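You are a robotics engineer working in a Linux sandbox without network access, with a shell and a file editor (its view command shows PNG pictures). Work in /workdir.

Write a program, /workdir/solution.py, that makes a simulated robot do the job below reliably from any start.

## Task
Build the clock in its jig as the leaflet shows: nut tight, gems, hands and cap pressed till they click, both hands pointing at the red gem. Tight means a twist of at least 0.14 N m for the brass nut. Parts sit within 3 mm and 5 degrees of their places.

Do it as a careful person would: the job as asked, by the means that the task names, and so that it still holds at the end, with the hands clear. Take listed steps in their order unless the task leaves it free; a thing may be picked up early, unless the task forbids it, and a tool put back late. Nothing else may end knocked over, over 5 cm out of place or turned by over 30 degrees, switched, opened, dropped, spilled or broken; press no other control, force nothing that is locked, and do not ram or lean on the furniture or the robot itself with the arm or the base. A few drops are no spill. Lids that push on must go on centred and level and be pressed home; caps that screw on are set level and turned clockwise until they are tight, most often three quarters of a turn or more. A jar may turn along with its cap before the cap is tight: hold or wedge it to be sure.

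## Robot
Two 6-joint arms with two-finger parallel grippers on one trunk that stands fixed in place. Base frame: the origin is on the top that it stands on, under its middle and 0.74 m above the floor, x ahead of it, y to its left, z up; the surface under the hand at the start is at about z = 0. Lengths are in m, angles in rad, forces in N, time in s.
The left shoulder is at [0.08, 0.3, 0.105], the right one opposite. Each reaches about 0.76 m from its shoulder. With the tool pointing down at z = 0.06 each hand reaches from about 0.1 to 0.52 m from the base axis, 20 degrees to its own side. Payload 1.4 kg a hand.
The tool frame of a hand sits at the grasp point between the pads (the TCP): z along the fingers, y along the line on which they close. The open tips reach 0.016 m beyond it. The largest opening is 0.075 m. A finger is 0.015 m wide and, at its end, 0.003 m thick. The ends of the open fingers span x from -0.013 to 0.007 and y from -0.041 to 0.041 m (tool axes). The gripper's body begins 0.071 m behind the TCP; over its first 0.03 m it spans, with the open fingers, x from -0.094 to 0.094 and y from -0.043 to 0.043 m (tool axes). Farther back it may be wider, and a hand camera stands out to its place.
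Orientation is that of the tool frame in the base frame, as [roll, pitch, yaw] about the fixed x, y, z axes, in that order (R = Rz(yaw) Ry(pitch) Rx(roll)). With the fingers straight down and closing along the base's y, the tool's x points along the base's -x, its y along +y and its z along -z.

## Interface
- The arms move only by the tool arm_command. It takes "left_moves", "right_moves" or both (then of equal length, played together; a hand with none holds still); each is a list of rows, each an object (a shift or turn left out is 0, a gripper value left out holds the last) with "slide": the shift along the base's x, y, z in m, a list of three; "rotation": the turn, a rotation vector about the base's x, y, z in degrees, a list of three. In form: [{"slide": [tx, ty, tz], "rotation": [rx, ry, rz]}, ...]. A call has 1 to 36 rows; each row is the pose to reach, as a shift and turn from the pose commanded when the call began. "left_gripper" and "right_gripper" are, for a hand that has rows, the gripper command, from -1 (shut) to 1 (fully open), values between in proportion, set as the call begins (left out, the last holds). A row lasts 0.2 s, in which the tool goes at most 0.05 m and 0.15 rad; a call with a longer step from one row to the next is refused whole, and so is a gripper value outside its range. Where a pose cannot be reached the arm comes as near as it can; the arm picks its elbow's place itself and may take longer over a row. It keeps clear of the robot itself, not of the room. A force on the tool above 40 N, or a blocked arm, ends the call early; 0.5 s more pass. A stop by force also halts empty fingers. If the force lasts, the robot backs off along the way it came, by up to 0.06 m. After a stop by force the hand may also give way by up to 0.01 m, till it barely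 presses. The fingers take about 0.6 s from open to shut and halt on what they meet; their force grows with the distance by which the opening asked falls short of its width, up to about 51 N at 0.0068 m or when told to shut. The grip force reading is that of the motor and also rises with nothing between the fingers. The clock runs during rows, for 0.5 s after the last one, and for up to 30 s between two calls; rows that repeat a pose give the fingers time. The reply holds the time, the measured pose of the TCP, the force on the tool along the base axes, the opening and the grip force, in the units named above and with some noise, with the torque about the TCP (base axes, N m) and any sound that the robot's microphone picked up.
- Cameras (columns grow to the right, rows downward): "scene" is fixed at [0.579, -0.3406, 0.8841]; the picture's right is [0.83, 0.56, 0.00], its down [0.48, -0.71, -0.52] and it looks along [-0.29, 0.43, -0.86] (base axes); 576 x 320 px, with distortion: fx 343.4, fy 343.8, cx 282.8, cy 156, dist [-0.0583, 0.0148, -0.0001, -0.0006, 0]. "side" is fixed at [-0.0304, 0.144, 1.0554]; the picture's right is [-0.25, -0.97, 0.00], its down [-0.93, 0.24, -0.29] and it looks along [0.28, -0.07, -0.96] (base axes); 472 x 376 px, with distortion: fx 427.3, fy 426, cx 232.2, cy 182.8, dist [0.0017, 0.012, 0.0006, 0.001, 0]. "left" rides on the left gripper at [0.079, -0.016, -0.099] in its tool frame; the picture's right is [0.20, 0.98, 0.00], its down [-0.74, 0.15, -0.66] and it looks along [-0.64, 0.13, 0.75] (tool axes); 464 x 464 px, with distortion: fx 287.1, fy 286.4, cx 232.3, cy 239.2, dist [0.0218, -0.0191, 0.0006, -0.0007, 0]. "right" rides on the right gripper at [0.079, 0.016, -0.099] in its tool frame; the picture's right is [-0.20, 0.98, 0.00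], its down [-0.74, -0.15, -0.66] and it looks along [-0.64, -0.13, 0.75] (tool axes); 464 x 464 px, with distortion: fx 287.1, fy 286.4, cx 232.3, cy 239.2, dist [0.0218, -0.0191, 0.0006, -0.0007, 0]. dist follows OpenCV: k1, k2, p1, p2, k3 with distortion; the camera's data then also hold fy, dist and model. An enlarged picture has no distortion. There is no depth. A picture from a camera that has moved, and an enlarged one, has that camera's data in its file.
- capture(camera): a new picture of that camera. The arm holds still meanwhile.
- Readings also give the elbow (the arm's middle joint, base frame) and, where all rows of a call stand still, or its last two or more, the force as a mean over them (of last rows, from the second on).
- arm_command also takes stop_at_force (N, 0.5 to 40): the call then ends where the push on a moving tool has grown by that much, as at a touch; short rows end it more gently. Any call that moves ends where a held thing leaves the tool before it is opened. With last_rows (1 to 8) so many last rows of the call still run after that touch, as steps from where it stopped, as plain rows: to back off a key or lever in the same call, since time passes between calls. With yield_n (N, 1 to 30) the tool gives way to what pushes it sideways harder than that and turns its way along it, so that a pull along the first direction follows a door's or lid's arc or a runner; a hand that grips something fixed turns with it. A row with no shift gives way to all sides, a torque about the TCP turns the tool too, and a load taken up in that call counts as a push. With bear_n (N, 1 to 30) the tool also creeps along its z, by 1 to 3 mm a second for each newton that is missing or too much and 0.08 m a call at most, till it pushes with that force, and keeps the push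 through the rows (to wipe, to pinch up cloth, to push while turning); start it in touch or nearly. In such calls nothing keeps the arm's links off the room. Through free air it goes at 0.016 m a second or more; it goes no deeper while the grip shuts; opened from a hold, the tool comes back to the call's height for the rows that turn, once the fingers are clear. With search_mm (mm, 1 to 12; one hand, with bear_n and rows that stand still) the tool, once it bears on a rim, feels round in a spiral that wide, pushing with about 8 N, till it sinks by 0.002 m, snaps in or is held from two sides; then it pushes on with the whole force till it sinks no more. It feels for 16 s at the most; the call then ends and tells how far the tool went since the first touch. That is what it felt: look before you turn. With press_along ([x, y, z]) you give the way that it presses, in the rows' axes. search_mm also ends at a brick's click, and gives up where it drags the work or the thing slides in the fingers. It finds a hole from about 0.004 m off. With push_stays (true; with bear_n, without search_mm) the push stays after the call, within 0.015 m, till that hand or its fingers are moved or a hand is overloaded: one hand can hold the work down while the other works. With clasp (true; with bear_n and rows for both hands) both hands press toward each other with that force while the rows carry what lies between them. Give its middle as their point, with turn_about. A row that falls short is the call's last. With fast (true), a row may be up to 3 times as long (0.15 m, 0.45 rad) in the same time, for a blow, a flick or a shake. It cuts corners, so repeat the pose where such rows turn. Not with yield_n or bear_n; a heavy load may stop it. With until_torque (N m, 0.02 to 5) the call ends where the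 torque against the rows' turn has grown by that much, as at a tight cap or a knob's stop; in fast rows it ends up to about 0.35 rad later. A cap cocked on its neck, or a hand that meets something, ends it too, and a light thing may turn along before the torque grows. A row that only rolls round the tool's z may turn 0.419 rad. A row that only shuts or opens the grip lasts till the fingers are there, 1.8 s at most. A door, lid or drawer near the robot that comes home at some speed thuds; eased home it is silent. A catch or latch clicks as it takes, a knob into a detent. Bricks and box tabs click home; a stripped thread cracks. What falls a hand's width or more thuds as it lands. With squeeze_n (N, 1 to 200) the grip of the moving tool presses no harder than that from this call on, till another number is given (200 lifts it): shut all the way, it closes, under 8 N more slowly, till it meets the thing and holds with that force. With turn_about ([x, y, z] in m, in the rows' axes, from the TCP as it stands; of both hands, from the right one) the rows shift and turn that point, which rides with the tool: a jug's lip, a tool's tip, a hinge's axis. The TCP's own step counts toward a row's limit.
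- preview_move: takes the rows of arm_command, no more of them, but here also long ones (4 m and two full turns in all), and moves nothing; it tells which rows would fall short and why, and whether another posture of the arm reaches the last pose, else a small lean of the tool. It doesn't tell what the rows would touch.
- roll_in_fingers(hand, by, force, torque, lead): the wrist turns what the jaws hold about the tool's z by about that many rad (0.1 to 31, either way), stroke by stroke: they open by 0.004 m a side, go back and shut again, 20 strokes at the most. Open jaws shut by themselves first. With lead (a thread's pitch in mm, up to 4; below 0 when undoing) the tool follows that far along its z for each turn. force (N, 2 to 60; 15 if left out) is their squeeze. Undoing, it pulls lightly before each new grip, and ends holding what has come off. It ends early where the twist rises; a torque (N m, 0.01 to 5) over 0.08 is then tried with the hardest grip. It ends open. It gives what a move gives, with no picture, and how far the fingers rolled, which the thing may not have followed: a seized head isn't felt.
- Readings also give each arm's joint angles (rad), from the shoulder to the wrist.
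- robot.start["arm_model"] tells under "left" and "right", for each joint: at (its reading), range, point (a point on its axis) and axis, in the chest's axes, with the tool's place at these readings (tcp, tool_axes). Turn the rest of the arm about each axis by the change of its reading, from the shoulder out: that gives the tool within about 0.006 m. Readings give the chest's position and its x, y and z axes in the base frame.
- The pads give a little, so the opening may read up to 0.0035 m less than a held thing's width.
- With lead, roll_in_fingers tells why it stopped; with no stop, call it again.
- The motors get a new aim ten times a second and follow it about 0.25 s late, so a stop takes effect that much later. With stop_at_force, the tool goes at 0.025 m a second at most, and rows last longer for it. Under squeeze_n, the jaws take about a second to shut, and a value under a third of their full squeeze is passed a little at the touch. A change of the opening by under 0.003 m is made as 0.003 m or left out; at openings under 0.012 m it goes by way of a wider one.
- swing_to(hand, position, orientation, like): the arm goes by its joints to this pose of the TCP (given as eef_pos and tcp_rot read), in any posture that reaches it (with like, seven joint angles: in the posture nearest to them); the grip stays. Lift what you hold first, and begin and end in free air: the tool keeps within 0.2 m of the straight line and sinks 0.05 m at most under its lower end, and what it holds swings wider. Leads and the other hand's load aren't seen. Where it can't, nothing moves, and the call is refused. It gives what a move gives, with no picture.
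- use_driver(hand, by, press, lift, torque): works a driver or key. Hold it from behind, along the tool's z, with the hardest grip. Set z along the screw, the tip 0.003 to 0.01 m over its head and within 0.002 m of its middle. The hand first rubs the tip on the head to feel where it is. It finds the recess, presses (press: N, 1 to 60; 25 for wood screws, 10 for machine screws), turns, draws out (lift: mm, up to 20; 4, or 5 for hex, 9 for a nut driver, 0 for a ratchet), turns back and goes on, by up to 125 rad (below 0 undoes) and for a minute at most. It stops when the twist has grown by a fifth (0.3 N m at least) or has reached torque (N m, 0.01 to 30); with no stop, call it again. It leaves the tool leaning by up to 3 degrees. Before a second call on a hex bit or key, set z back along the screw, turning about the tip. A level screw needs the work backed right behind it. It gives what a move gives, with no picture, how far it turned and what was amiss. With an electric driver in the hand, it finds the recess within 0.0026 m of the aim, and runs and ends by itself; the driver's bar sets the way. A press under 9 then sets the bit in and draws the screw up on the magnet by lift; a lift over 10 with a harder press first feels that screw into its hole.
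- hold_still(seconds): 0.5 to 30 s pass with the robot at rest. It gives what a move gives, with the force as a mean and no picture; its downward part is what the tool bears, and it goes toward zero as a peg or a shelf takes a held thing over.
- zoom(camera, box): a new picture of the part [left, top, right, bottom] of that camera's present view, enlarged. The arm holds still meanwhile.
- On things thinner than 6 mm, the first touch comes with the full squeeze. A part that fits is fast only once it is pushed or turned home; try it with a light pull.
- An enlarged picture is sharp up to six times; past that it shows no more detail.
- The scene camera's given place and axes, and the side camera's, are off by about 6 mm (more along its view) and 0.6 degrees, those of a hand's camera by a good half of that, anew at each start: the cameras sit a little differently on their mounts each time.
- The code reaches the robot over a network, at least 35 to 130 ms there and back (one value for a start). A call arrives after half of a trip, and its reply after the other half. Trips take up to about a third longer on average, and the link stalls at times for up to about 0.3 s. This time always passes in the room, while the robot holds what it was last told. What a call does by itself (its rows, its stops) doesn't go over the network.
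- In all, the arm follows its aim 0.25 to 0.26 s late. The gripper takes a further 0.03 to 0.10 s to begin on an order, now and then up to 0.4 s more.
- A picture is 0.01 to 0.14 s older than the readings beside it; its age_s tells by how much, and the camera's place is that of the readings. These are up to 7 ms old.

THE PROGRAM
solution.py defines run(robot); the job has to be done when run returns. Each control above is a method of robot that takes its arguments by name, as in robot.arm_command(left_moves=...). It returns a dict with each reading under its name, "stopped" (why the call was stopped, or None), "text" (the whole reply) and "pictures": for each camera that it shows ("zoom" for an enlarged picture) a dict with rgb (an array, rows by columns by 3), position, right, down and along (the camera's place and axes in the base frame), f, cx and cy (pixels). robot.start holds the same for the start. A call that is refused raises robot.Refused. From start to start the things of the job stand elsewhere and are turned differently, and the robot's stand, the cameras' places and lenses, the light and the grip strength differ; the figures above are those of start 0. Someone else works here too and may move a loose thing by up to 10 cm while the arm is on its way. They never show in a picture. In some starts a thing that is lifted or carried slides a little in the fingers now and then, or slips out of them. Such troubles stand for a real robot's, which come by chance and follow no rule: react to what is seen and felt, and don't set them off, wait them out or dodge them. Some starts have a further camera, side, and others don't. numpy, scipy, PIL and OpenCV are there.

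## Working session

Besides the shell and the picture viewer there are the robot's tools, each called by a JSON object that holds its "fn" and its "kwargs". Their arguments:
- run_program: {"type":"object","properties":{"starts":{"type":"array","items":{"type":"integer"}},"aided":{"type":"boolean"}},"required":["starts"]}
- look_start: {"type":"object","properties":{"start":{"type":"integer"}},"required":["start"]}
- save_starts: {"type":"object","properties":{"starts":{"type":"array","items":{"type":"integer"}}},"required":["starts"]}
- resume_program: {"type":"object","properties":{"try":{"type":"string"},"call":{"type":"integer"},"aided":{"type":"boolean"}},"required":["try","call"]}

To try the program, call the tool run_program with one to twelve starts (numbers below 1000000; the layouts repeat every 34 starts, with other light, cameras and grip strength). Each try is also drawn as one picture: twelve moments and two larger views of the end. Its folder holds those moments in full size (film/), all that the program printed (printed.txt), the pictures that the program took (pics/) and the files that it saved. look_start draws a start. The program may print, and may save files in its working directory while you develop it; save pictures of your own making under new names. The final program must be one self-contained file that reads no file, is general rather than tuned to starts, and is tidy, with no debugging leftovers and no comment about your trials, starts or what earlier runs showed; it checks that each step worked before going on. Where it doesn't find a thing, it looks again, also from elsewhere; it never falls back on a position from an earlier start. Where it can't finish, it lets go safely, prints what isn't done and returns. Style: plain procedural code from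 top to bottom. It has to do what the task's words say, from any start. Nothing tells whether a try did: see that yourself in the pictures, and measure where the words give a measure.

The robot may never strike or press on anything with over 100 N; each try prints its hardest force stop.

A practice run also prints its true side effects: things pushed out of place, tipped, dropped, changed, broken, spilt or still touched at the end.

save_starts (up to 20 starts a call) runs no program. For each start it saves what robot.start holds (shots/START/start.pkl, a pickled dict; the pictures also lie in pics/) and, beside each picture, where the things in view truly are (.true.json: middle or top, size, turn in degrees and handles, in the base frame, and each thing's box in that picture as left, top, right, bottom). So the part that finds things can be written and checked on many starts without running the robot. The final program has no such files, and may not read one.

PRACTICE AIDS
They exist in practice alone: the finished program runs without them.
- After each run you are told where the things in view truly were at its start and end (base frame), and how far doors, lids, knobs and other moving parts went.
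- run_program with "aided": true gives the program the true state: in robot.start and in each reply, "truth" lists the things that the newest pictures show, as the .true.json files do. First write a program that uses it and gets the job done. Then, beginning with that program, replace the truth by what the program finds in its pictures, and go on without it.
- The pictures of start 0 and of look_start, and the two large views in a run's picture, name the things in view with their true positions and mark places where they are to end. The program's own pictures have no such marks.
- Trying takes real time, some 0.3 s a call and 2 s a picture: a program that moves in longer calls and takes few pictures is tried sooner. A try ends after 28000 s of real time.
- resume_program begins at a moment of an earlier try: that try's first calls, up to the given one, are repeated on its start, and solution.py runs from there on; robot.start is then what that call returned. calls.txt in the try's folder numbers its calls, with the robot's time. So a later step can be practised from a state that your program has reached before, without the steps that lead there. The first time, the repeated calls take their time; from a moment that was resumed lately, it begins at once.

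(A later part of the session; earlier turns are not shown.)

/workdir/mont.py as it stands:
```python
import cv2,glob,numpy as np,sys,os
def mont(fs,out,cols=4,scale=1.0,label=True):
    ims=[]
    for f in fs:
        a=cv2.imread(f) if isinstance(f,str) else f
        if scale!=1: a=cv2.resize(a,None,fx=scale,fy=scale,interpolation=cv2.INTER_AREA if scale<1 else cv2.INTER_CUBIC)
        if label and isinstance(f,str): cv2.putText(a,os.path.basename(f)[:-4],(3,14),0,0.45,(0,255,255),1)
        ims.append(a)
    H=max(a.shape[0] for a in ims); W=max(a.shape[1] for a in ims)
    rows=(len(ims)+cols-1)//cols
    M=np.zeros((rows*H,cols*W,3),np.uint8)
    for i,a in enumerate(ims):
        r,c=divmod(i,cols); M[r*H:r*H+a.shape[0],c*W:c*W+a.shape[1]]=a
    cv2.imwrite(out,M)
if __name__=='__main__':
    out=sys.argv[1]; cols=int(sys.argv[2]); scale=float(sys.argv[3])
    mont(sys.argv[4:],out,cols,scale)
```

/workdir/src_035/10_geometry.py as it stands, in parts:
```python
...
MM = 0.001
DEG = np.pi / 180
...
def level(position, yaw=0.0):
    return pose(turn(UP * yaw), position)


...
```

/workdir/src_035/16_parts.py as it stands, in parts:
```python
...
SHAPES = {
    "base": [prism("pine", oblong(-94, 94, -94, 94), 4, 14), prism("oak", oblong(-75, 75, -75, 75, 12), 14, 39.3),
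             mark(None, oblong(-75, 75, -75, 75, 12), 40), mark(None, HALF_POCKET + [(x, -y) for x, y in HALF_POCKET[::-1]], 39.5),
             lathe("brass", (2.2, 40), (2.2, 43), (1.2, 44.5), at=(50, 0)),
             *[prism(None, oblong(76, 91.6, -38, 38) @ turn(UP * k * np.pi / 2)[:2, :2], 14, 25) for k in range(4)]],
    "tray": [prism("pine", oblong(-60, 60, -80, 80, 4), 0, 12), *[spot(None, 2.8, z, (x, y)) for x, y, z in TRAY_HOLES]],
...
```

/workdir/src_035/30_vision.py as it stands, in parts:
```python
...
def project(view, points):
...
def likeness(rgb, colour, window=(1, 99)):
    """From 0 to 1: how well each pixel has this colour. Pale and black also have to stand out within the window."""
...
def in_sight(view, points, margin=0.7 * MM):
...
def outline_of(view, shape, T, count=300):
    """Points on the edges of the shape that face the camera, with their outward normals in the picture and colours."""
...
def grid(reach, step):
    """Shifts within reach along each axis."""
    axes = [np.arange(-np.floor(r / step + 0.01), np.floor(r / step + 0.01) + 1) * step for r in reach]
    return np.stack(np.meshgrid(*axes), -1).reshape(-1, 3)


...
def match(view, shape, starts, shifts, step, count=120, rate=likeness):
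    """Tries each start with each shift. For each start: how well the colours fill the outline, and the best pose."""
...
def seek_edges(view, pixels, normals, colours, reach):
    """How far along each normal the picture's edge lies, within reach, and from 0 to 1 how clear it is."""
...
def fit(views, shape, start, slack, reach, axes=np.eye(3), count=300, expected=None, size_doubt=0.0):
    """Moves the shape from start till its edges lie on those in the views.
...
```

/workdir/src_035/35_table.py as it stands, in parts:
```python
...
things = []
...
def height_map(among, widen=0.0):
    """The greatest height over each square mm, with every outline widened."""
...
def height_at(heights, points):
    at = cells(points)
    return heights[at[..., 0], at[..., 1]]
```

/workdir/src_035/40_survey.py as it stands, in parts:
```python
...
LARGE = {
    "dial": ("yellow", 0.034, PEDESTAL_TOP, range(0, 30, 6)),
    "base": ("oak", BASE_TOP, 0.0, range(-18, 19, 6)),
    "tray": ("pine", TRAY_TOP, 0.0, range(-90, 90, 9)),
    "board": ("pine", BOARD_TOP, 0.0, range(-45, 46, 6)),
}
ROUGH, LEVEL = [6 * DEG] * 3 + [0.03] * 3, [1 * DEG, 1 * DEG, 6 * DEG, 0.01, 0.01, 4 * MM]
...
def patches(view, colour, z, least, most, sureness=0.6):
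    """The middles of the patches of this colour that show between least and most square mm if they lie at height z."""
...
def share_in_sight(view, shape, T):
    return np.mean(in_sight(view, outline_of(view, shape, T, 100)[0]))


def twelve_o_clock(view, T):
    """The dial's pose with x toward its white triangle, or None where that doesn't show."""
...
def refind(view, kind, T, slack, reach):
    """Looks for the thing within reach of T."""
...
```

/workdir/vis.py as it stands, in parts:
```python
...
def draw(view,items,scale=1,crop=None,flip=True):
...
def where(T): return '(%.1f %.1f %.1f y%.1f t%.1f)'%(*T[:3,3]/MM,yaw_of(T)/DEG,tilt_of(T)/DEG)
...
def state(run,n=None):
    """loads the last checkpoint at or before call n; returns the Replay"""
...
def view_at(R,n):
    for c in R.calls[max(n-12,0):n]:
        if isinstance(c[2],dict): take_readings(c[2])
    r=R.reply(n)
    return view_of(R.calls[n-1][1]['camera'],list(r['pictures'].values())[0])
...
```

```bash
cd /workdir && cat runs/035_start67/log.txt | cut -c1-190 | tail -50
```

```text
[123 461s] search ['dial'] [200.0, -212.6, 0.0] 1 []
[123 461s] search ['dial'] [80.0, -212.6, 5.0] 0 []
[123 461s] search ['dial'] [40.0, -212.6, 5.0] 0 []
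[123 464s] survey [('base', '(332.2 227.4 0.0 y-0.8 t0.0)'), ('tray', '(283.7 -7.2 0.0 y-0.7 t0.0)'), ('board', '(462.9 -12.5 0.0 y-1.6 t0.0)'), ('gem', '(429.3 526.9 4.1 y67.4 t30.9)'), ('m
[123 464s] CHECKPOINT survey
[123 464s] plan movement (485.0 300.7 0.1 y-150.0 t0.2) left (485.0 300.3 35.1 y90.0 t179.8) lean 0.0 direct True rough False 0.17 gap 28.0
[129 483s] inspect left movement (485.7 300.2 -1.5 y-150.1 t0.8) q 0.58 s 0.72 moved [0.7, -0.7, -1.6] sunk 1.88
[132 486s] arrived True r[0.0, -0.2, 0.2] s[0.5, 0.1, -0.6]
[133 489s] gap movement 7 6.5
[134 490s] gap movement 200 6.5
[136 493s] in hand movement q 0.59 s 0.68 r[-0.4, -1.0, 0.1] s[1.3, 0.4, -1.9] [2.0, 0.2, 8.7]
[140 505s] host base q 0.46 r[-0.4, 0.4, -0.2] s[1.3, -3.2, -0.3]
[141 506s] in hand movement q 0.66 s 0.71 r[0.1, 0.2, 0.1] s[0.3, -0.1, -0.1] [2.3, 0.1, 8.7]
[141 506s] off [-1.2, 2.0, 30.5] 0.55
[142 507s] settled [-0.9, 0.6, 22.7]
[143 510s] sunk to [-1.2, 0.5, 0.2] [0.3, 1.8, 9.5]
[146 515s] host base q 0.48 r[-0.0, 0.1, 0.1] s[-0.2, 0.6, 0.7]
[147 516s] lies movement (-0.3 0.2 0.1 y0.0 t0.7) 0.59 0.73
[147 516s] CHECKPOINT movement
[147 516s] plan rubber washer (433.2 73.8 18.0 y-1.0 t0.0) left (433.0 73.6 31.5 y51.2 t180.0) lean 0.0 direct True rough False 0.1 gap 39.0
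[151 524s] inspect left rubber washer (434.5 74.2 17.6 y-1.6 t1.6) q 0.84 s 0.93 moved [1.3, 0.4, -0.4] sunk 0.76
[154 527s] arrived True r[0.4, -0.2, 0.2] s[-0.5, 0.5, -0.4]
[155 529s] gap rubber washer 7 23.6
[157 533s] in hand rubber washer q 0.79 s 0.87 r[-0.1, 0.1, -0.0] s[-0.6, 0.2, -0.7] [-0.2, 0.2, 11.2]
[160 543s] host base q 0.51 r[0.6, -0.1, 0.4] s[-0.1, 3.9, -1.2]
[161 544s] in hand rubber washer q 0.71 s 0.58 r[0.5, -0.7, 0.9] s[0.3, -0.1, -0.4] [0.1, 0.1, 10.9]
[161 544s] off [-2.5, 2.4, 50.0] 1.49
[162 546s] settled [-0.5, -0.8, 42.2]
[163 547s] host base q 0.49 r[0.1, -0.2, -0.3] s[-0.3, -0.7, -0.1]
[164 548s] in hand rubber washer q 0.77 s 0.76 r[-0.0, 0.4, 0.6] s[0.0, 0.0, -0.1] [0.1, 0.2, 10.8]
[164 548s] off [0.4, -1.7, 42.4] 0.75
[165 550s] settled [0.3, -0.5, 40.9]
[166 551s] host base q 0.49 r[-0.1, 0.0, -0.0] s[0.2, -0.7, 0.6]
[167 551s] in hand rubber washer q 0.72 s 0.65 r[0.1, -0.1, -0.0] s[-0.0, 0.0, 0.0] [0.1, 0.2, 10.8]
[167 551s] off [0.5, -0.9, 40.5] 0.12
[169 555s] in hand rubber washer q 0.73 s 0.57 r[0.1, 0.3, 0.3] s[0.1, -0.0, -0.1] [0.2, 0.1, 10.7]
[169 555s] ring at [-0.5, -0.6, 22.2] 0.46
[172 558s] host base q 0.5 r[0.1, 0.1, -0.1] s[-0.6, 0.3, -0.1]
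[173 559s] lies rubber washer (0.1 -0.1 8.7 y6.4 t33.3) 0.18 0.01
[178 565s] pressed on top [-0.4, -0.5, 5.5] [2.3, -1.4, 9.2]
[182 571s] host base q 0.51 r[0.1, -0.1, -0.1] s[0.2, 0.3, -0.2]
[183 571s] lies rubber washer (0.1 1.3 1.8 y-3.0 t0.3) 0.78 0.68
[183 571s] CHECKPOINT rubber washer
[187 582s] watch base 0.44 (329.9 229.0 1.4 y-0.5 t0.9) r[-0.2, 0.7, 0.4] s[-2.7, 1.2, 2.1] False
[187 582s] TROUBLE dial the dial was not found
[188 583s] TROUBLE dial the dial was not found
[189 584s]   > arm_command {} {'left hand out of rea': 'oint 4 at its end (1 is at the shoulder); short by 0.01 m and 0.0 rad)'}
[189 584s] TROUBLE dial the dial was not found
[190 585s]   > arm_command {} {'left hand out of rea': 'int 4 at its end (1 is at the shoulder); short by 0.009 m and 0.0 rad)'}
[190 585s] STOPPED the dial could not be set in
```

```bash
cd /workdir && cat src/45_small.py src/50_search.py src/90_job.py
```

```text
# ---------------------------------------------------------------- finding the small parts

GEMS = ("red gem", "blue gem", "green gem", "pink gem", "gem")  # the last is one whose colour does not show
TUMBLING = GEMS + ("cap",)
POINTED = ("movement", "hour hand", "minute hand")
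# The tilts in degrees at which the parts may rest.
SMALL = {**dict.fromkeys(POINTED + ("rubber washer", "steel washer", "nut"), [0]), **dict.fromkeys(GEMS, [0, 31, 90, 118, 134, 180]),
         "cap": [0, 90, 125, 180]}
# The colours by which parts are first spotted, with the least and most square mm of it and the kinds that it may be.
SEEDS = {"label": (150, 1000, ["movement"]), "rubber": (200, 700, ["rubber washer"]), "steel": (100, 500, ["steel washer"]),
         "black": (150, 900, ["hour hand"]), "pale": (150, 900, ["minute hand"]), "purple": (12, 200, ["cap"]),
         **{kind.split()[0]: (12, 300, [kind]) for kind in GEMS[:4]}, "brass": (50, 700, ["nut", "cap", "gem"])}

false_sightings = []


def waist(kind):
    """The middle of the band by which the part is gripped, in its own frame."""
    return UP * {"movement": 25, "rubber washer": 2, "steel washer": 1}.get(kind, 4) * MM


def centre(thing):
    return placed(thing.T, waist(thing.kind))


def floor_map():
    return height_map([thing for thing in things if thing.kind not in SMALL])


def waist_height(kind, rotation, floor, point):
    """How high the waist of the part is when it rests on the floor near the point."""
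    in_hole = kind in GEMS and rotation[2, 2] > 0.97 and floor > BOARD_TOP + MM and any(
        np.linalg.norm((placed(tray.T, np.array(TRAY_HOLES) * MM) - point)[:, :2], axis=1).min() < 0.015 for tray in all_of("tray"))
    return floor + rotation[2] @ waist(kind) - (0 if in_hole else np.min(corners_of(kind) @ rotation[2]))


def by_waist(kind, rotation, point):
    return pose(rotation, point - rotation @ waist(kind))


def floors_behind(view, kind, point, floors):
    """The heights of the floors on which the part may rest if it lies on the line of sight to the point."""
    def under(point, reach=5 * MM):
        return height_at(floors, point + grid([reach, reach, 0], 5 * MM))

    if kind not in TUMBLING:
        return [np.median(under(point)) if kind == "movement" else under(point).max()]
    if kind == "cap" and abs(height_at(floors, on_plane(view, project(view, point), POST_TOP + 5 * MM)[0]) - POST_TOP) < MM:
        return [POST_TOP]
    met = [floor for floor in np.unique(under(point, 0.03))
           if abs(floor + 7 * MM - point[2]) < 0.026 and floor in under(on_plane(view, project(view, point), floor + 7 * MM))]
    return met or [np.median(under(point))]


def ways_to_rest(view, kind, point, floors, like=None):
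    """The poses in which the part may lie on the line of sight to the point; for a clock hand, turned about like that pose."""
    turns = [turn(UP * yaw * DEG) @ turn([0, tilt * DEG, 0]) for tilt in SMALL[kind]
             for yaw in range(0, 360, 8 if kind in POINTED else 20 if tilt % 180 else 360)]
    if like is not None and "hand" in kind:
        turns = [R for R in turns if abs(wrap(yaw_of(R) - yaw_of(like))) < 20 * DEG]
    return [by_waist(kind, R, on_plane(view, project(view, point), waist_height(kind, R, floor, point))[0])
            for floor in floors_behind(view, kind, point, floors) for R in turns]


def overlay(view, kind, starts, reach):
    """Slides a drawing of each start over the picture. For each: the share of it that its colours fill, and the pose there."""
    middle, span = placed(starts[0], waist(kind)), np.linalg.norm(corners_of(kind) - waist(kind), axis=1).max()
    size = pixel_size(view, middle)
    grain = max(min(span / 26, 1 * MM), reach / 60)
    zoom = size / grain
    half, slide = int(1.3 * span / size * zoom) + 4, int(reach / size * zoom) + 1
    offsets = np.arange(-half - slide, half + slide + 1) / zoom
    pixels = (project(view, middle) + np.stack(np.meshgrid(offsets, offsets), -1)).astype(np.float32)
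    rgb = cv2.remap(cv2.GaussianBlur(view.rgb, (0, 0), 0.4 / min(zoom, 1)), pixels, None, cv2.INTER_LINEAR, borderMode=cv2.BORDER_REPLICATE)
    counts = cv2.remap(open_pixels(view), pixels, None, cv2.INTER_NEAREST)
    colours = sorted({piece.colour for piece in SHAPES[kind]} - {None})
    if counts.any():
        rgb[counts == 0] = np.median(rgb[counts > 0], axis=0)
    window = 2 * [int(0.022 / grain)]
    likes = [likeness(rgb, colour, window) for colour in colours]
    glare = np.clip(rgb.min(-1) - 2, -1, 0)
    if kind in TUMBLING:
        glare = 1.5 * likeness(rgb, "pale", window) * np.clip(4 * rgb.mean(-1) - 4.4, 0, 1) - 1
    votes = [np.clip(4 * (like - min(np.percentile(like * counts, 72 if reach and kind in TUMBLING else 50), 0.5)) - 1, glare, 1) * counts for like in likes]
    results = []
    for T in starts:
        drawing, anchor = np.zeros((2 * half + 1, 2 * half + 1), np.uint8), placed(T, waist(kind))
        from_above = (view.eye - anchor) @ T[:3, 2] > 0
        for piece in SHAPES[kind] if from_above else [piece for piece in SHAPES[kind][::-1] if piece.planes is not None]:
            corners = ((project(view, placed(T, piece.points)) - project(view, anchor)) * zoom * 0.97 + half) * 16
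            cv2.fillConvexPoly(drawing, cv2.convexHull(corners.astype(np.int32)), (colours + [None]).index(piece.colour) + 1, cv2.LINE_8, 4)
        total = 0
        for i, vote in enumerate(votes):
            region = (drawing == i + 1).astype(np.float32)
            ring = cv2.dilate(region, np.ones((5, 5), np.uint8)) - region
            total = total + cv2.matchTemplate(vote, region, cv2.TM_CCORR) - cv2.matchTemplate(np.maximum(vote, 0), ring, cv2.TM_CCORR)
        best = np.array(np.unravel_index(total.argmax(), total.shape)[::-1])
        results.append((total.max(), np.sum((drawing > 0) & (drawing <= len(colours))), shifted(T, view.T[:3, :2] @ (best - slide) * size / zoom)))
    area = np.mean([area for _, area, _ in results])
    return sorted(((total / area, T) for total, _, T in results), key=lambda entry: -entry[0])


def trace(view, kind, starts, reach):
    """Slides the outline of a clock hand over the picture's sharp edges, turning it a little. Gives what overlay gives."""
    turned = [T @ level((0, 0, 0), a * DEG) for T in starts for a in (-2.7, 0, 2.7)]
    return match(view, SHAPES[kind], turned, grid([reach, reach, 0], 0.8 * MM), 0.8 * MM, 100, contrast)


def grounded(view, found, floors):
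    """The found pose, slid along the line of sight onto the likeliest floor."""
    point, R = centre(found), found.T[:3, :3]
    doubt = 2 * MM + 10 * pixel_size(view, point)
    options = []
    for floor in np.unique(height_at(floors, point + grid([0.024, 0.024, 0], 3 * MM))):
        moved = on_plane(view, project(view, point), waist_height(found.kind, R, floor, point))[0]
        over = np.any(height_at(floors, moved + grid([3 * MM, 3 * MM, 0], 3 * MM)) == floor)
        options.append((((moved[2] - point[2]) / doubt) ** 2 + 12 * (not over) - min(floor, 0.05) / (6 * MM), moved))
    return by_waist(found.kind, R, min(options, key=lambda option: option[0])[1])


def fit_small(view, kind, T, slack, reach, axes=np.eye(3), expected=None, size_doubt=0.01, plain=False):
    """Fits the part about its waist; plain: to edges of any colour. The score tells how well its colours fill its outline."""
    offset = pose(None, waist(kind))
    shape = [Record(colour=None if plain else piece.colour, points=piece.points - waist(kind),
                    planes=None if piece.planes is None else piece.planes @ offset) for piece in SHAPES[kind]]
    found = fit([view], shape, T @ offset, slack, reach, axes, 200, None if expected is None else expected @ offset, size_doubt)
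    found.T, found.kind = found.T @ inverse(offset), kind
    found.score = overlay(view, kind, [found.T], 0)[0][0]
    return found


def kind_by_dome(view, T):
    """The kind of the gem at T by the colour of its dome, or "gem" where that is in doubt."""
    dome = np.concatenate([circle(r * MM, z * MM) for r, z in ((7.1, 9.6), (6.2, 11.4), (4.6, 13), (2, 13.4))])
    points = placed(T, dome[~blocked(placed(inverse(T), view.eye), dome, SHAPES["gem"], -0.05 * MM)])
    points = points[in_sight(view, points)]
    rgb = sample(view, project(view, points)[None]) if len(points) else np.ones((1, 1, 3))
    rgb = rgb[likeness(rgb, "jewel") > 0.6]
    if len(rgb) < max(5, 0.3 * len(points)):
        return "gem"
    red, green, blue = np.median(rgb / rgb.max(1, keepdims=True), axis=0)
    if red < max(green, blue):
        return "green gem" if green > blue else "blue gem"
    paleness, doubt = 2 * blue - green - 0.54, 0.11 * np.sin(min(tilt_of(T), np.pi / 2))
    if paleness > doubt or any(thing.fixed for thing in all_of("red gem")):
        return "pink gem"
    return "red gem" if paleness < -doubt else "gem"


def both_ways_round(view, T, floor):
    """The two poses of the movement on the floor in which its label shows as it does at T."""
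    label = SHAPES["movement"][1].points.mean(0)
    seen = on_plane(view, project(view, placed(T, label)), floor + label[2])[0]
    return [level(seen, yaw_of(T) + half) @ pose(None, -label) for half in (0, np.pi)]


def locate(view, kind, starts, reach, floors):
    """The best fit of a resting part that lies within reach of one of these poses, or None. sunk: how far under its floor it seems."""
    sharp = pixel_size(view, starts[0][:3, 3]) < 0.35 * MM
    shiny = sharp and kind in TUMBLING
    ranked = trace(view, kind, starts, reach) if sharp and "hand" in kind else overlay(view, kind, starts, reach)
    if ranked[0][0] < (-0.5 if shiny else 0.12):
        return None
    tilt = 4 * DEG if sharp and kind not in POINTED else 0.5 * DEG
    tries = [(T, tilt, 0.0) for _, T in ranked[:3 if sharp else 1]]
    if kind == "movement":
        tries += [(T, tilt, 0.0) for T in both_ways_round(view, ranked[0][1], starts[0][2, 3])]
    if shiny:
        ranked = overlay(view, kind, ways_to_rest(view, kind, placed(ranked[0][1], waist(kind)), floors), 6 * MM)
        by_tilt_and_floor = {(round(tilt_of(T), 2), round(placed(inverse(view.T) @ T, waist(kind))[2], 3)): T
                             for score, T in ranked[::-1] if score > ranked[0][0] - 0.5}
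        tries = [(T, 0.4 * DEG, 0.0) for T in [ranked[1][1], *by_tilt_and_floor.values()]] + [(ranked[0][1], 6 * DEG, 0.15)]
    fits = [(fit_small(view, kind, T, [free, free, 10 * DEG] + [4 * MM if sharp else 1 * MM] * 3, (2.2 if kind in POINTED else 1.5) * MM,
                       size_doubt=0.005, plain=shiny), handicap) for T, free, handicap in tries]
    found = max(fits, key=lambda entry: entry[0].quality + 0.6 * entry[0].score - entry[1])[0]
    resting = grounded(view, found, floors)
    slack = [0.4 * DEG if shiny else 0.3 * tilt] * 2 + [10 * DEG, 8 * MM, 8 * MM, (2.5 if sharp else 1) * MM]
    found = fit_small(view, kind, found.T if sharp else resting, slack, 1.2 * MM, expected=resting, size_doubt=0.01 if sharp else 0.025, plain=shiny)
    found.sunk = (resting - found.T)[2] @ [*waist(kind), 1]
    if shiny and abs(found.sunk) > 5 * MM:
        found.T, found.sunk, found.quality = resting, 0.0, found.quality - 0.15
    if kind in GEMS:
        found.kind = kind_by_dome(view, found.T)
    if shiny:
        least, fill = 0.68 if centre(found)[2] > BASE_TOP and found.kind not in GEMS[:4] else 0.5, 0.0
    else:
        least, fill = 0.25 if kind in GEMS[:4] + ("cap",) else 0.55 if "hand" in kind and not sharp else 0.45, 0.15
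    return found if found.quality > least and found.score > fill and share_in_sight(view, SHAPES[kind], found.T) > (0.5 if sharp else 0.7) else None


def examine(view, thing, reach, floors):
    """The part that a close view shows within reach of the thing, or None. Gems and the cap may have been taken for each other."""
    kinds = [thing.kind] if thing.kind not in TUMBLING else ["gem"] if all_of("cap") and thing.kind != "cap" else ["gem", "cap"]
    fits = [locate(view, kind, ways_to_rest(view, kind, centre(thing), floors, thing.T), reach, floors) for kind in kinds]
    return max((found for found in fits if found and found.quality > 0.4), key=lambda found: found.quality + 0.5 * found.score, default=None)


def noted_near(view, point, radius):
    """The parts that are noted close to the line of sight to the point."""
    ray = unit(point - view.eye)
    return [thing for thing in things if thing.kind in SMALL and any(
        np.linalg.norm(np.cross(placed(thing.T, piece.points.mean(0)) - view.eye, ray)) < radius for piece in SHAPES[thing.kind])]


def find_small(views, fallen=()):
    """Notes the parts that the views show, going by the clearest sightings first. Only the fallen kinds are sought on the clock."""
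    def wanted(kinds):
        return [kind for kind in kinds if kind in GEMS or not all_of(kind)]

    floors = floor_map()
    seeds = [(colour == "brass", pixel_size(view, seed) / unit(view.eye - seed)[2], view, kinds, seed) for view in views
             for colour, (least, most, kinds) in SEEDS.items() if wanted(kinds)
             for seed in patches(view, colour, 0.016, least, most) if pixel_size(view, seed) < 1.15 * MM]
    for only_brass, _, view, kinds, seed in sorted(seeds, key=lambda entry: entry[:2]):
        highest = 0.05 if set(kinds) & set(fallen) else 0.02
        by_leaflet = only_brass and seed[0] > the("base").T[0, 3] + 0.16
        if by_leaflet or height_at(floors, seed) > highest or noted_near(view, seed, 11 * MM) and kinds != ["movement"]:
            continue
        fits = [locate(view, kind, ways_to_rest(view, kind, seed, floors), 0.036 if kind in POINTED else 0.007, floors) for kind in wanted(kinds)]
        found = max(filter(None, fits), key=lambda found: found.quality + found.score, default=None)
        if found and found.kind == "movement":
            for shaft_taken_for_a_part in noted_near(view, centre(found), 12 * MM):
                forget(shaft_taken_for_a_part)
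        if not found or found.T[2, 3] > highest + 0.015 or noted_near(view, centre(found), 9 * MM):
            continue
        mistaken = sum(np.linalg.norm(centre(found) - place) < 0.012 for place in false_sightings) > 1
        if not mistaken and (found.quality > 0.38 or found.T[2, 3] < 0.035):
            note("gem" if only_brass and found.kind == "cap" else found.kind, shifted(found.T, found.sunk * UP))


# ---------------------------------------------------------------- looking round

surveyed = []
fallen = set()


def look_from_above(hand, point, aside=0.0):
    """A view of the point, or None where the arm doesn't get to one."""
    T = viewpoint(hand, point, room_around(things), aside=aside)
    if T is None:
        return None
    try:
        park(partner(hand))
        travel(hand, T)
    except Trouble as trouble:
        print(f"looking round: {trouble}")
        log("TROUBLE", "looking", trouble)
        rise(hand, 0.03)
        return None
    return take(hand)


def search(kinds, near, seen=(), within=1.0, spacing=0.31):
    """Looks over the table, nearest to a point first, till one more thing of these kinds is noted."""
    spots = [0.28, the("base").T[1, 3], 0] + grid([0.24, 0.44, 0], 0.04)
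    spots[:, 2] = height_at(floor_map(), spots)
    spots = spots[(spots[:, 2] < 0.05) & (np.linalg.norm((spots - near)[:, :2], axis=1) < within)]
    views, known = list(seen), len(loose(*kinds))
    while len(loose(*kinds)) == known:
        for view in views:
            sight = spots - view.eye
            spots = spots[~(in_sight(view, spots, 8 * MM) & (np.linalg.norm(sight, axis=1) < spacing) & (unit(sight) @ view.T[:3, 2] > 0.8))]
        if not len(spots):
            return False
        spots = spots[np.argsort(np.linalg.norm((spots - near)[:, :2], axis=1))]
        spot, spots = spots[0], spots[1:]
        hand = min(HANDS, key=lambda hand: abs(np.linalg.norm(spot - ARM_BASE[hand]) - 0.25))
        views = list(filter(None, [look_from_above(hand, spot)]))
        for kind in set(kinds) & set(LARGE):
            find_large(views, kind, LEVEL)
        find_small(views, set(kinds) & fallen)
        log("search", kinds, spot / MM, len(views), [(thing.kind, where(thing.T)) for thing in loose(*kinds)])
    return True


def survey():
    """Calibrates both arms and their cameras, and notes where everything lies."""
    for hand in HANDS:
        mount_given[hand] = inverse(read_pose[hand]) @ camera_pose(robot.start["pictures"][hand])
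        first = view_of(hand, robot.start["pictures"][hand])
        lenses[hand] = Record(K=first.K, dist=first.dist, size=np.array(first.rgb.shape[1::-1]))
        follow(hand, [shifted(tool(hand), [-0.03, 0, 0.15 - tool(hand)[2, 3]])], gap=FULL_GAP)
    views = []
    for hand, bearings in (("right", (-10, 30, 70)), ("left", (-70, -30, 10, 50))):
        for bearing in np.array(bearings) * DEG:
            travel(hand, pose(hand_turn(bearing, 3 * DEG), placed(level(ARM_BASE[hand], bearing), [0.21, 0, 0.175])))
            views.append(take(hand))
        own = views[-len(bearings):]
        learn_colour_cast(own)
        find_fingers([refreshed(view) for view in own])
        if hand == "right":
            park(hand)
    for kind in ("base", "tray", "dial"):
        find_large([refreshed(view) for view in views], kind, ROUGH)
    base = the("base").T[:3, 3]
    dial = the("dial").T[:3, 3] if all_of("dial") else base + [0.04, 0.27, 0.03]
    tray = the("tray").T[:3, 3] + TRAY_TOP * UP if all_of("tray") else base + [-0.04, -0.23, 0]
    board = base + [0.12, -0.24, BOARD_TOP]
    for hand, point, aside in (("left", dial, 50), ("left", dial, -40), ("left", base + BASE_TOP * UP, 50), ("left", base + BASE_TOP * UP, -50),
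                               ("left", tray, 0), ("left", board, 0), ("right", base + BASE_TOP * UP, 0), ("right", tray, -50),
                               ("right", tray, 50), ("right", board, 0), ("right", board + [-0.09, -0.13, 0], 0)):
        views += filter(None, [look_from_above(hand, point, aside * DEG)])
    take_bearings(views, (0.03, 6 * MM))
    for kind, near in (("dial", dial), ("tray", tray), ("board", board)):
        if not all_of(kind):
            find_large(views[7:], kind, LEVEL)
    take_bearings(views, (3 * MM,))
    for kind, near in (("dial", dial), ("tray", tray), ("board", board)):
        if not all_of(kind):
            search([kind], near)
    the("base").fixed = True
    find_small(views)
    log("survey", [(thing.kind, where(thing.T)) for thing in things])
    surveyed.extend(views)


# ---------------------------------------------------------------- the job

GEM_HOURS = {"red gem": (12,), "blue gem": (3, 6, 9), "green gem": (1, 4, 7, 10), "pink gem": (2, 5, 8, 11)}
JOB = ["movement", "rubber washer", "dial", "steel washer", "nut",
       *[kind for kind, hours in GEM_HOURS.items() for _ in hours], "hour hand", "minute hand", "cap"]
# On what a part goes, how it is lowered and checked, and in mm: how high its seat is on that, how far over the seat it enters, and is let go.
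SEATS = {
    "movement": ("base", lower_movement, movement_is_in, 20, 20, 0),
    "rubber washer": ("base", lower_washer, washer_is_down, 36, 39, 21),
    "steel washer": ("dial", lower_washer, washer_is_down, 4, 31, 13),
    "nut": ("dial", lower_nut, nut_is_on, 6, 29, 6),
    **dict.fromkeys(GEM_HOURS, ("dial", press_in, has_clicked, 4, 4, 0)),
    "hour hand": ("dial", press_in, points_at_twelve, 14, 20.5, 0),
    "minute hand": ("dial", press_in, points_at_twelve, 22, 12.5, 0),
    "cap": ("dial", press_in, has_clicked, 30, 4.5, 0),
}


def step_for(kind):
    host, lower, is_home, height, entry, drop = SEATS[kind]
    places = [turn(-UP * hour * np.pi / 6) @ [GEM_RING, 0, 0] for hour in GEM_HOURS[kind]] if kind in GEM_HOURS else [np.zeros(3)]
    seats = [level(place + height * MM * UP) for place in places]
    taken = [thing.T[:3, 3] for thing in all_of(kind) if thing.fixed]
    seats = [seat for seat in seats if all(np.linalg.norm((the(host).T @ seat)[:3, 3] - place) > 0.01 for place in taken)]
    return Record(host=the(host), seats=seats, entry=entry * MM, drop=drop * MM, lower=lower, is_home=is_home)


def do(item):
    if item == "dial":
        fit_dial()
    else:
        install(item, step_for(item))
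    if item == "nut":
        checkpoint("nut on")
        tighten_nut()


def clear_hands():
    """Lays down what is still held and takes both hands away from the clock."""
    for hand in sorted(HANDS, key=lambda hand: (holding[hand] is None, hand == "left")):
        try:
            if tool(hand)[2, 3] < 0.1:
                rise(hand, 0.04)
            if holding[hand] and still_held(holding[hand]):
                lay_down(holding[hand])
            park(hand)
        except Trouble as trouble:
            print(f"{hand} hand: {trouble}")


def run(given):
    global robot
    robot = given
    take_readings(robot.start)
    left_to_do = list(JOB)
    try:
        survey()
        checkpoint("survey")
        while left_to_do:
            do(left_to_do[0])
            checkpoint(left_to_do[0])
            left_to_do.pop(0)
    except Trouble as trouble:
        print(f"Stopped, because {trouble}.")
        log("STOPPED", trouble)
    clear_hands()
    print("Not done: " + ", ".join(flaws + left_to_do) if flaws + left_to_do else "The clock is built.")
```

```bash
cd /workdir && head -44 runs/035_start67/log.txt | cut -c1-250; cat m1.py; ls runs/035_start67/pics | head -60
```

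```text
[44 142s] search ['dial'] [360.0, 507.4, 0.0] 1 []
[46 177s] search ['dial'] [360.0, 427.4, 0.0] 1 []
[48 212s] search ['dial'] [280.0, 427.4, 0.0] 1 []
[50 235s] search ['dial'] [440.0, 387.4, 0.0] 1 []
[52 254s] search ['dial'] [360.0, 627.4, 0.0] 1 []
[54 264s] search ['dial'] [520.0, 507.4, 0.0] 1 []
[56 273s] search ['dial'] [280.0, 347.4, 0.0] 1 []
[58 282s] search ['dial'] [200.0, 427.4, 0.0] 1 []
[60 289s] search ['dial'] [240.0, 627.4, 0.0] 1 []
[62 295s] search ['dial'] [360.0, 307.4, 25.0] 1 []
[64 301s] search ['dial'] [200.0, 347.4, 0.0] 1 []
[66 306s] search ['dial'] [520.0, 667.4, 0.0] 1 []
[68 314s] search ['dial'] [400.0, 267.4, 39.3] 1 []
[70 320s] search ['dial'] [160.0, 587.4, 0.0] 1 []
[72 324s] search ['dial'] [120.0, 427.4, 0.0] 1 []
[74 331s] search ['dial'] [320.0, 227.4, 39.3] 1 []
[74 331s] search ['dial'] [120.0, 347.4, 0.0] 0 []
[76 337s] search ['dial'] [80.0, 507.4, 0.0] 1 []
[78 345s] search ['dial'] [240.0, 227.4, 25.0] 1 []
[80 350s] search ['dial'] [520.0, 227.4, 0.0] 1 []
[82 355s] search ['dial'] [160.0, 267.4, 0.0] 1 []
[82 355s] search ['dial'] [120.0, 307.4, 0.0] 0 []
[82 355s] search ['dial'] [80.0, 347.4, 5.0] 0 []
[84 361s] search ['dial'] [80.0, 667.4, 0.0] 1 []
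[84 361s] search ['dial'] [40.0, 387.4, 5.0] 0 []
[86 370s] search ['dial'] [400.0, 147.4, 14.0] 1 []
[86 370s] search ['dial'] [40.0, 347.4, 5.0] 0 []
[88 380s] search ['dial'] [120.0, 187.4, 0.0] 1 []
[88 380s] search ['dial'] [40.0, 227.4, 5.0] 0 []
[90 386s] search ['dial'] [320.0, 67.4, 12.0] 1 []
[92 389s] search ['dial'] [440.0, 67.4, 8.0] 1 []
[94 394s] search ['dial'] [120.0, 107.4, 0.0] 1 []
[96 398s] search ['dial'] [240.0, 27.4, 12.0] 1 []
[100 411s] search ['dial'] [480.0, -12.6, 8.0] 1 []
[105 425s] search ['dial'] [80.0, 27.4, 0.0] 1 []
[109 438s] search ['dial'] [240.0, -52.6, 12.0] 1 []
[111 441s] search ['dial'] [80.0, -52.6, 0.0] 1 []
[113 445s] search ['dial'] [400.0, -132.6, 0.0] 1 []
[115 448s] search ['dial'] [240.0, -132.6, 0.0] 1 []
[117 450s] search ['dial'] [320.0, -172.6, 0.0] 1 []
[119 454s] search ['dial'] [480.0, -172.6, 0.0] 1 []
[121 458s] search ['dial'] [80.0, -132.6, 0.0] 1 []
[123 461s] search ['dial'] [200.0, -212.6, 0.0] 1 []
[123 461s] search ['dial'] [80.0, -212.6, 5.0] 0 []
# m1.py run "[calls]" [size] [cols]: raw pictures
from vis import *
R=state(sys.argv[1]); ims=[]; sz=int(sys.argv[3]) if len(sys.argv)>3 else 320
for n in eval(sys.argv[2],{'P':pictures_of(R)}):
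    v=view_at(R,n); ims.append(text(cv2.resize(draw(v,[]),(sz,sz),interpolation=cv2.INTER_AREA),f'{n} {v.camera[0]}'))
mont(ims,'v/a.png',int(sys.argv[4]) if len(sys.argv)>4 else 5)
000_left.json
000_left.png
000_right.json
000_right.png
000_scene.json
000_scene.png
000_side.json
000_side.png
004_right.json
004_right.png
007_right.json
007_right.png
009_right.json
009_right.png
013_left.json
013_left.png
016_left.json
016_left.png
018_left.json
018_left.png
021_left.json
021_left.png
024_left.json
024_left.png
027_left.json
027_left.png
030_left.json
030_left.png
033_left.json
033_left.png
035_left.json
035_left.png
038_left.json
038_left.png
044_right.json
044_right.png
047_right.json
047_right.png
050_right.json
050_right.png
052_right.json
052_right.png
055_right.json
055_right.png
059_left.json
059_left.png
062_left.json
062_left.png
065_left.json
065_left.png
068_left.json
068_left.png
070_left.json
070_left.png
073_left.json
073_left.png
075_left.json
075_left.png
078_left.json
078_left.png
```

```bash
cd /workdir && cat vis.py | head -70; python3 m1.py 035_start67 "P[:20]" 300 5
```

```text
# offline helpers: from vis import *
import glob,pickle,sys,time
exec(''.join(open(f).read() for f in sorted(glob.glob('/workdir/src/*.py'))))
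from mont import mont
np.set_printoptions(precision=2,suppress=True,linewidth=170)
def begin(start):
    take_readings(start)
    for h in HANDS:
        if h in start['pictures']:
            mount_given[h]=inverse(read_pose[h])@camera_pose(start['pictures'][h]); f=view_of(h,start['pictures'][h]); lenses[h]=Record(K=f.K,dist=f.dist,size=np.array(f.rgb.shape[1::-1]))
def draw(view,items,scale=1,crop=None,flip=True):
    im=cv2.resize(view.raw[:,:,::-1].astype(np.uint8),None,fx=scale,fy=scale,interpolation=cv2.INTER_CUBIC); allp=[]
    for shape,T in items:
        P,N,C=outline_of(view,shape,T,600); P=P[in_sight(view,P)]
        uv=(project(view,P)+.5)*scale-.5; allp.append(uv)
        for u in uv: cv2.circle(im,tuple(np.round(u*16).astype(int)),8,(0,255,0),-1,cv2.LINE_AA,4)
    if crop and allp and len(np.concatenate(allp)):
        a=np.concatenate(allp); c=(a.min(0)+a.max(0))/2; r=int(np.ptp(a,axis=0).max()/2*1.25+8)
        im=cv2.resize(cv2.getRectSubPix(im,(2*r,2*r),tuple(map(float,c))),(crop,crop),interpolation=cv2.INTER_AREA)
    return im[::-1,::-1].copy() if flip else im
def text(im,s):
    cv2.putText(im,str(s),(3,13),0,.45,(0,0,0),3); cv2.putText(im,str(s),(3,13),0,.45,(0,255,255),1); return im
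NAME={}
def log(*a): pass
def dm(d): return 'r%s s%s'%(np.round(d[:3]/DEG,1).tolist(),np.round(d[3:]/MM,1).tolist())
def where(T): return '(%.1f %.1f %.1f y%.1f t%.1f)'%(*T[:3,3]/MM,yaw_of(T)/DEG,tilt_of(T)/DEG)
from replay import Replay
def state(run,n=None):
    """loads the last checkpoint at or before call n; returns the Replay"""
    R=Replay(run); begin(R.start); fs=sorted((int(f.split('_')[-1][:-4]),f) for f in glob.glob(R.dir+'/state_*.pkl'))
    fs=[f for k,f in fs if n is None or k<=n]
    if fs:
        for k,v in pickle.load(open(fs[-1],'rb')).items():
            g=globals().get(k,{})
            if isinstance(g,list): g[:]=v
            else: g.update(v)
    return R
def view_at(R,n):
    for c in R.calls[max(n-12,0):n]:
        if isinstance(c[2],dict): take_readings(c[2])
    r=R.reply(n)
    return view_of(R.calls[n-1][1]['camera'],list(r['pictures'].values())[0])
def pictures_of(R): return [i+1 for i in sorted(R.pic)]
import json
def truth_list(s): return list({(t['name'],tuple(t['centre'])):t for f in glob.glob(f'/workdir/shots/{int(s)%34}/pics/*.true.json') for t in json.load(open(f))['things']}.values())
def truth(s): return {t['name']:t for t in truth_list(s)}
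```

View /workdir/v/a.png

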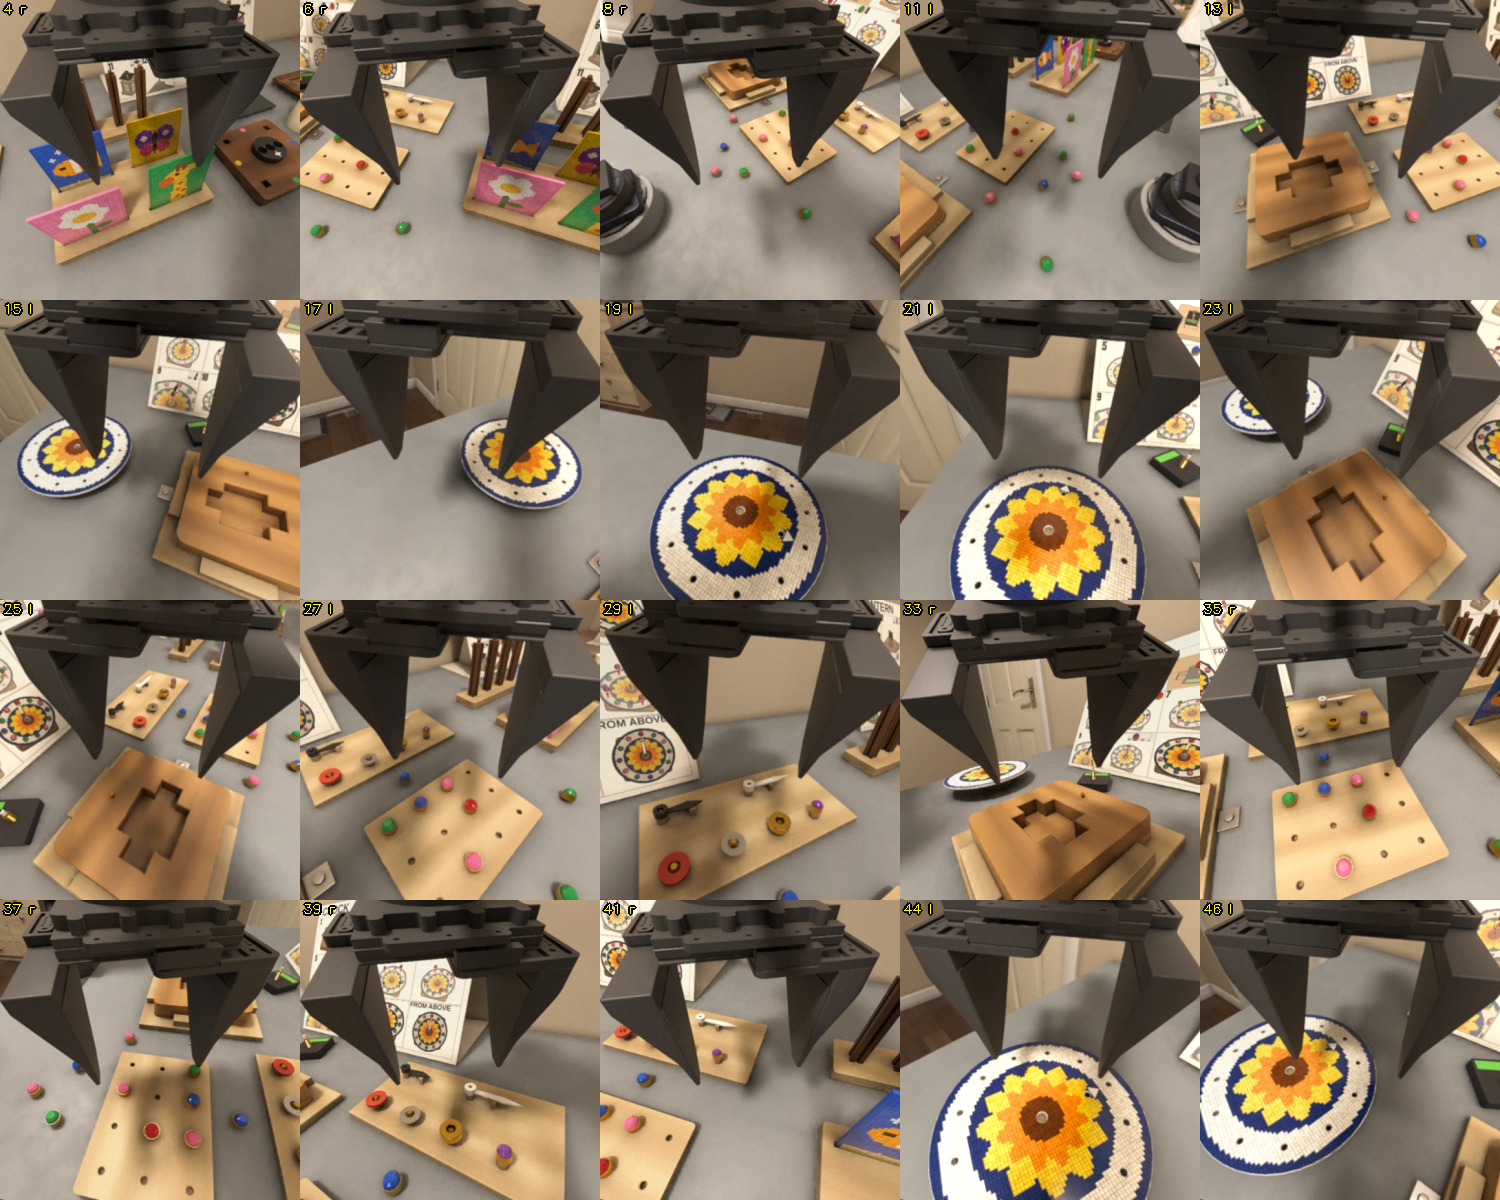

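```bash
cd /workdir && cat > z1.py <<'E'
from vis import *
R=state('035_start67',123)
things[:]=[t for t in things if t.kind in LARGE]
taken=height_map(things)
print(table_colour)
ims=[]
for n in (15,17,19,21,44,46):
    view=view_at(R,n)
    colour, top, foot, turns = LARGE['dial']
    seeds=patches(view, colour, top, 900, 50000)
    print(n,'seeds',[np.round(s/MM) for s in seeds],[height_at(taken,s) for s in seeds])
    for seed in seeds:
        starts = [level([*seed[:2], foot], a * DEG) for a in turns]
        score, best = match(view, SHAPES['dial'], starts, grid([0.07, 0.07, 0], 0.01), 0.01, 80)[0]
        f=refind(view,'dial',best,LEVEL,0.03)
        print('  ',round(score,2),where(best),f and (round(f.quality,2),where(f.T), twelve_o_clock(view,f.T) is not None))
    ims.append(np.repeat((likeness(view.rgb,'yellow',(25,25))*255).astype(np.uint8)[::-1,::-1,None],3,2))
mont(ims,'v/a.png',3)
E
python3 z1.py
```

```text
{'right': array([172., 162., 150.], dtype=float32), 'left': array([173., 164., 153.], dtype=float32)}
15 seeds [array([324., 510.,  34.])] [np.float32(0.0)]
   0.43 (354.4 500.3 30.0 y12.0 t0.0) None
17 seeds [array([356., 468.,  34.])] [np.float32(0.0)]
   0.37 (356.3 507.8 30.0 y18.0 t0.0) None
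19 seeds [array([356., 487.,  34.])] [np.float32(0.0)]
   0.45 (355.7 506.9 30.0 y12.0 t0.0) None
21 seeds [array([336., 502.,  34.])] [np.float32(0.0)]
   0.51 (355.6 502.1 30.0 y12.0 t0.0) None
44 seeds [array([338., 492.,  34.])] [np.float32(0.0)]
   0.57 (348.2 502.2 30.0 y12.0 t0.0) None
46 seeds [array([337., 493.,  34.])] [np.float32(0.0)]
   0.46 (346.5 503.0 30.0 y18.0 t0.0) None
```

```bash
cd /workdir && cat >> z1.py <<'E'
ims=[]
for n in (19,21,44):
    view=view_at(R,n); seed=patches(view, colour, top, 900, 50000)[0]
    starts = [level([*seed[:2], foot], a * DEG) for a in turns]
    score, T = match(view, SHAPES['dial'], starts, grid([0.07, 0.07, 0], 0.01), 0.01, 80)[0]
    slack=LEVEL; reach=.03
    starts = [T @ level([0, 0, z * slack[5]], a * DEG) for z in (-0.7, 0, 0.7) for a in (-7, 0, 7)]
    ranked = match(view, SHAPES['dial'], starts, grid([reach, reach, 0], reach / 6), reach / 6)
    for _,T in ranked[:3]:
        f=fit([view],SHAPES['dial'],T,slack,reach/2.5); print(n,round(f.quality,2),where(f.T),share_in_sight(view,SHAPES['dial'],f.T))
    ims.append(draw(view,[(SHAPES['dial'],f.T)],2,crop=500))
    P,N,C=outline_of(view,SHAPES['dial'],f.T); s=in_sight(view,P); P,N,C=P[s],N[s],C[s]
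    miss,clear=seek_edges(view,project(view,P),N,C,1.5)
    for c in set(C): print('   ',c,(C==c).sum(),clear[C==c].mean().round(2),np.abs(miss[C==c]).mean().round(2))
mont(ims,'v/a.png',3)
E
python3 z1.py | tail -27
```

```text
19 0.39 (352.6 503.7 28.4 y12.9 t0.2) 0.9306930693069307
19 0.39 (352.6 503.6 28.5 y12.7 t0.2) 0.9306930693069307
19 0.39 (352.5 503.7 28.4 y12.8 t0.2) 0.9306930693069307
     50 0.95 0.27
    navy 53 0.72 0.89
    orange 44 0.81 0.69
    yellow 53 0.63 0.98
    white 62 0.31 1.21
    brown 16 0.71 0.85
21 0.38 (353.5 503.6 28.2 y12.7 t0.3) 0.8415841584158416
21 0.37 (353.3 503.6 28.4 y12.6 t0.4) 0.8415841584158416
21 0.39 (353.4 503.4 28.4 y13.5 t0.2) 0.8415841584158416
     43 0.89 0.25
    navy 45 0.57 0.98
    orange 44 0.81 0.74
    yellow 53 0.71 0.97
    white 52 0.32 1.16
    brown 16 0.79 0.64
44 0.39 (349.7 503.8 28.9 y13.7 t0.3) 0.8217821782178217
44 0.4 (349.7 503.8 28.9 y13.7 t0.3) 0.8217821782178217
44 0.4 (349.8 503.8 28.9 y13.8 t0.4) 0.8217821782178217
     41 0.9 0.25
    navy 44 0.57 0.92
    orange 44 0.7 0.66
    yellow 53 0.45 1.12
    white 49 0.41 1.09
    brown 16 0.7 0.7
```

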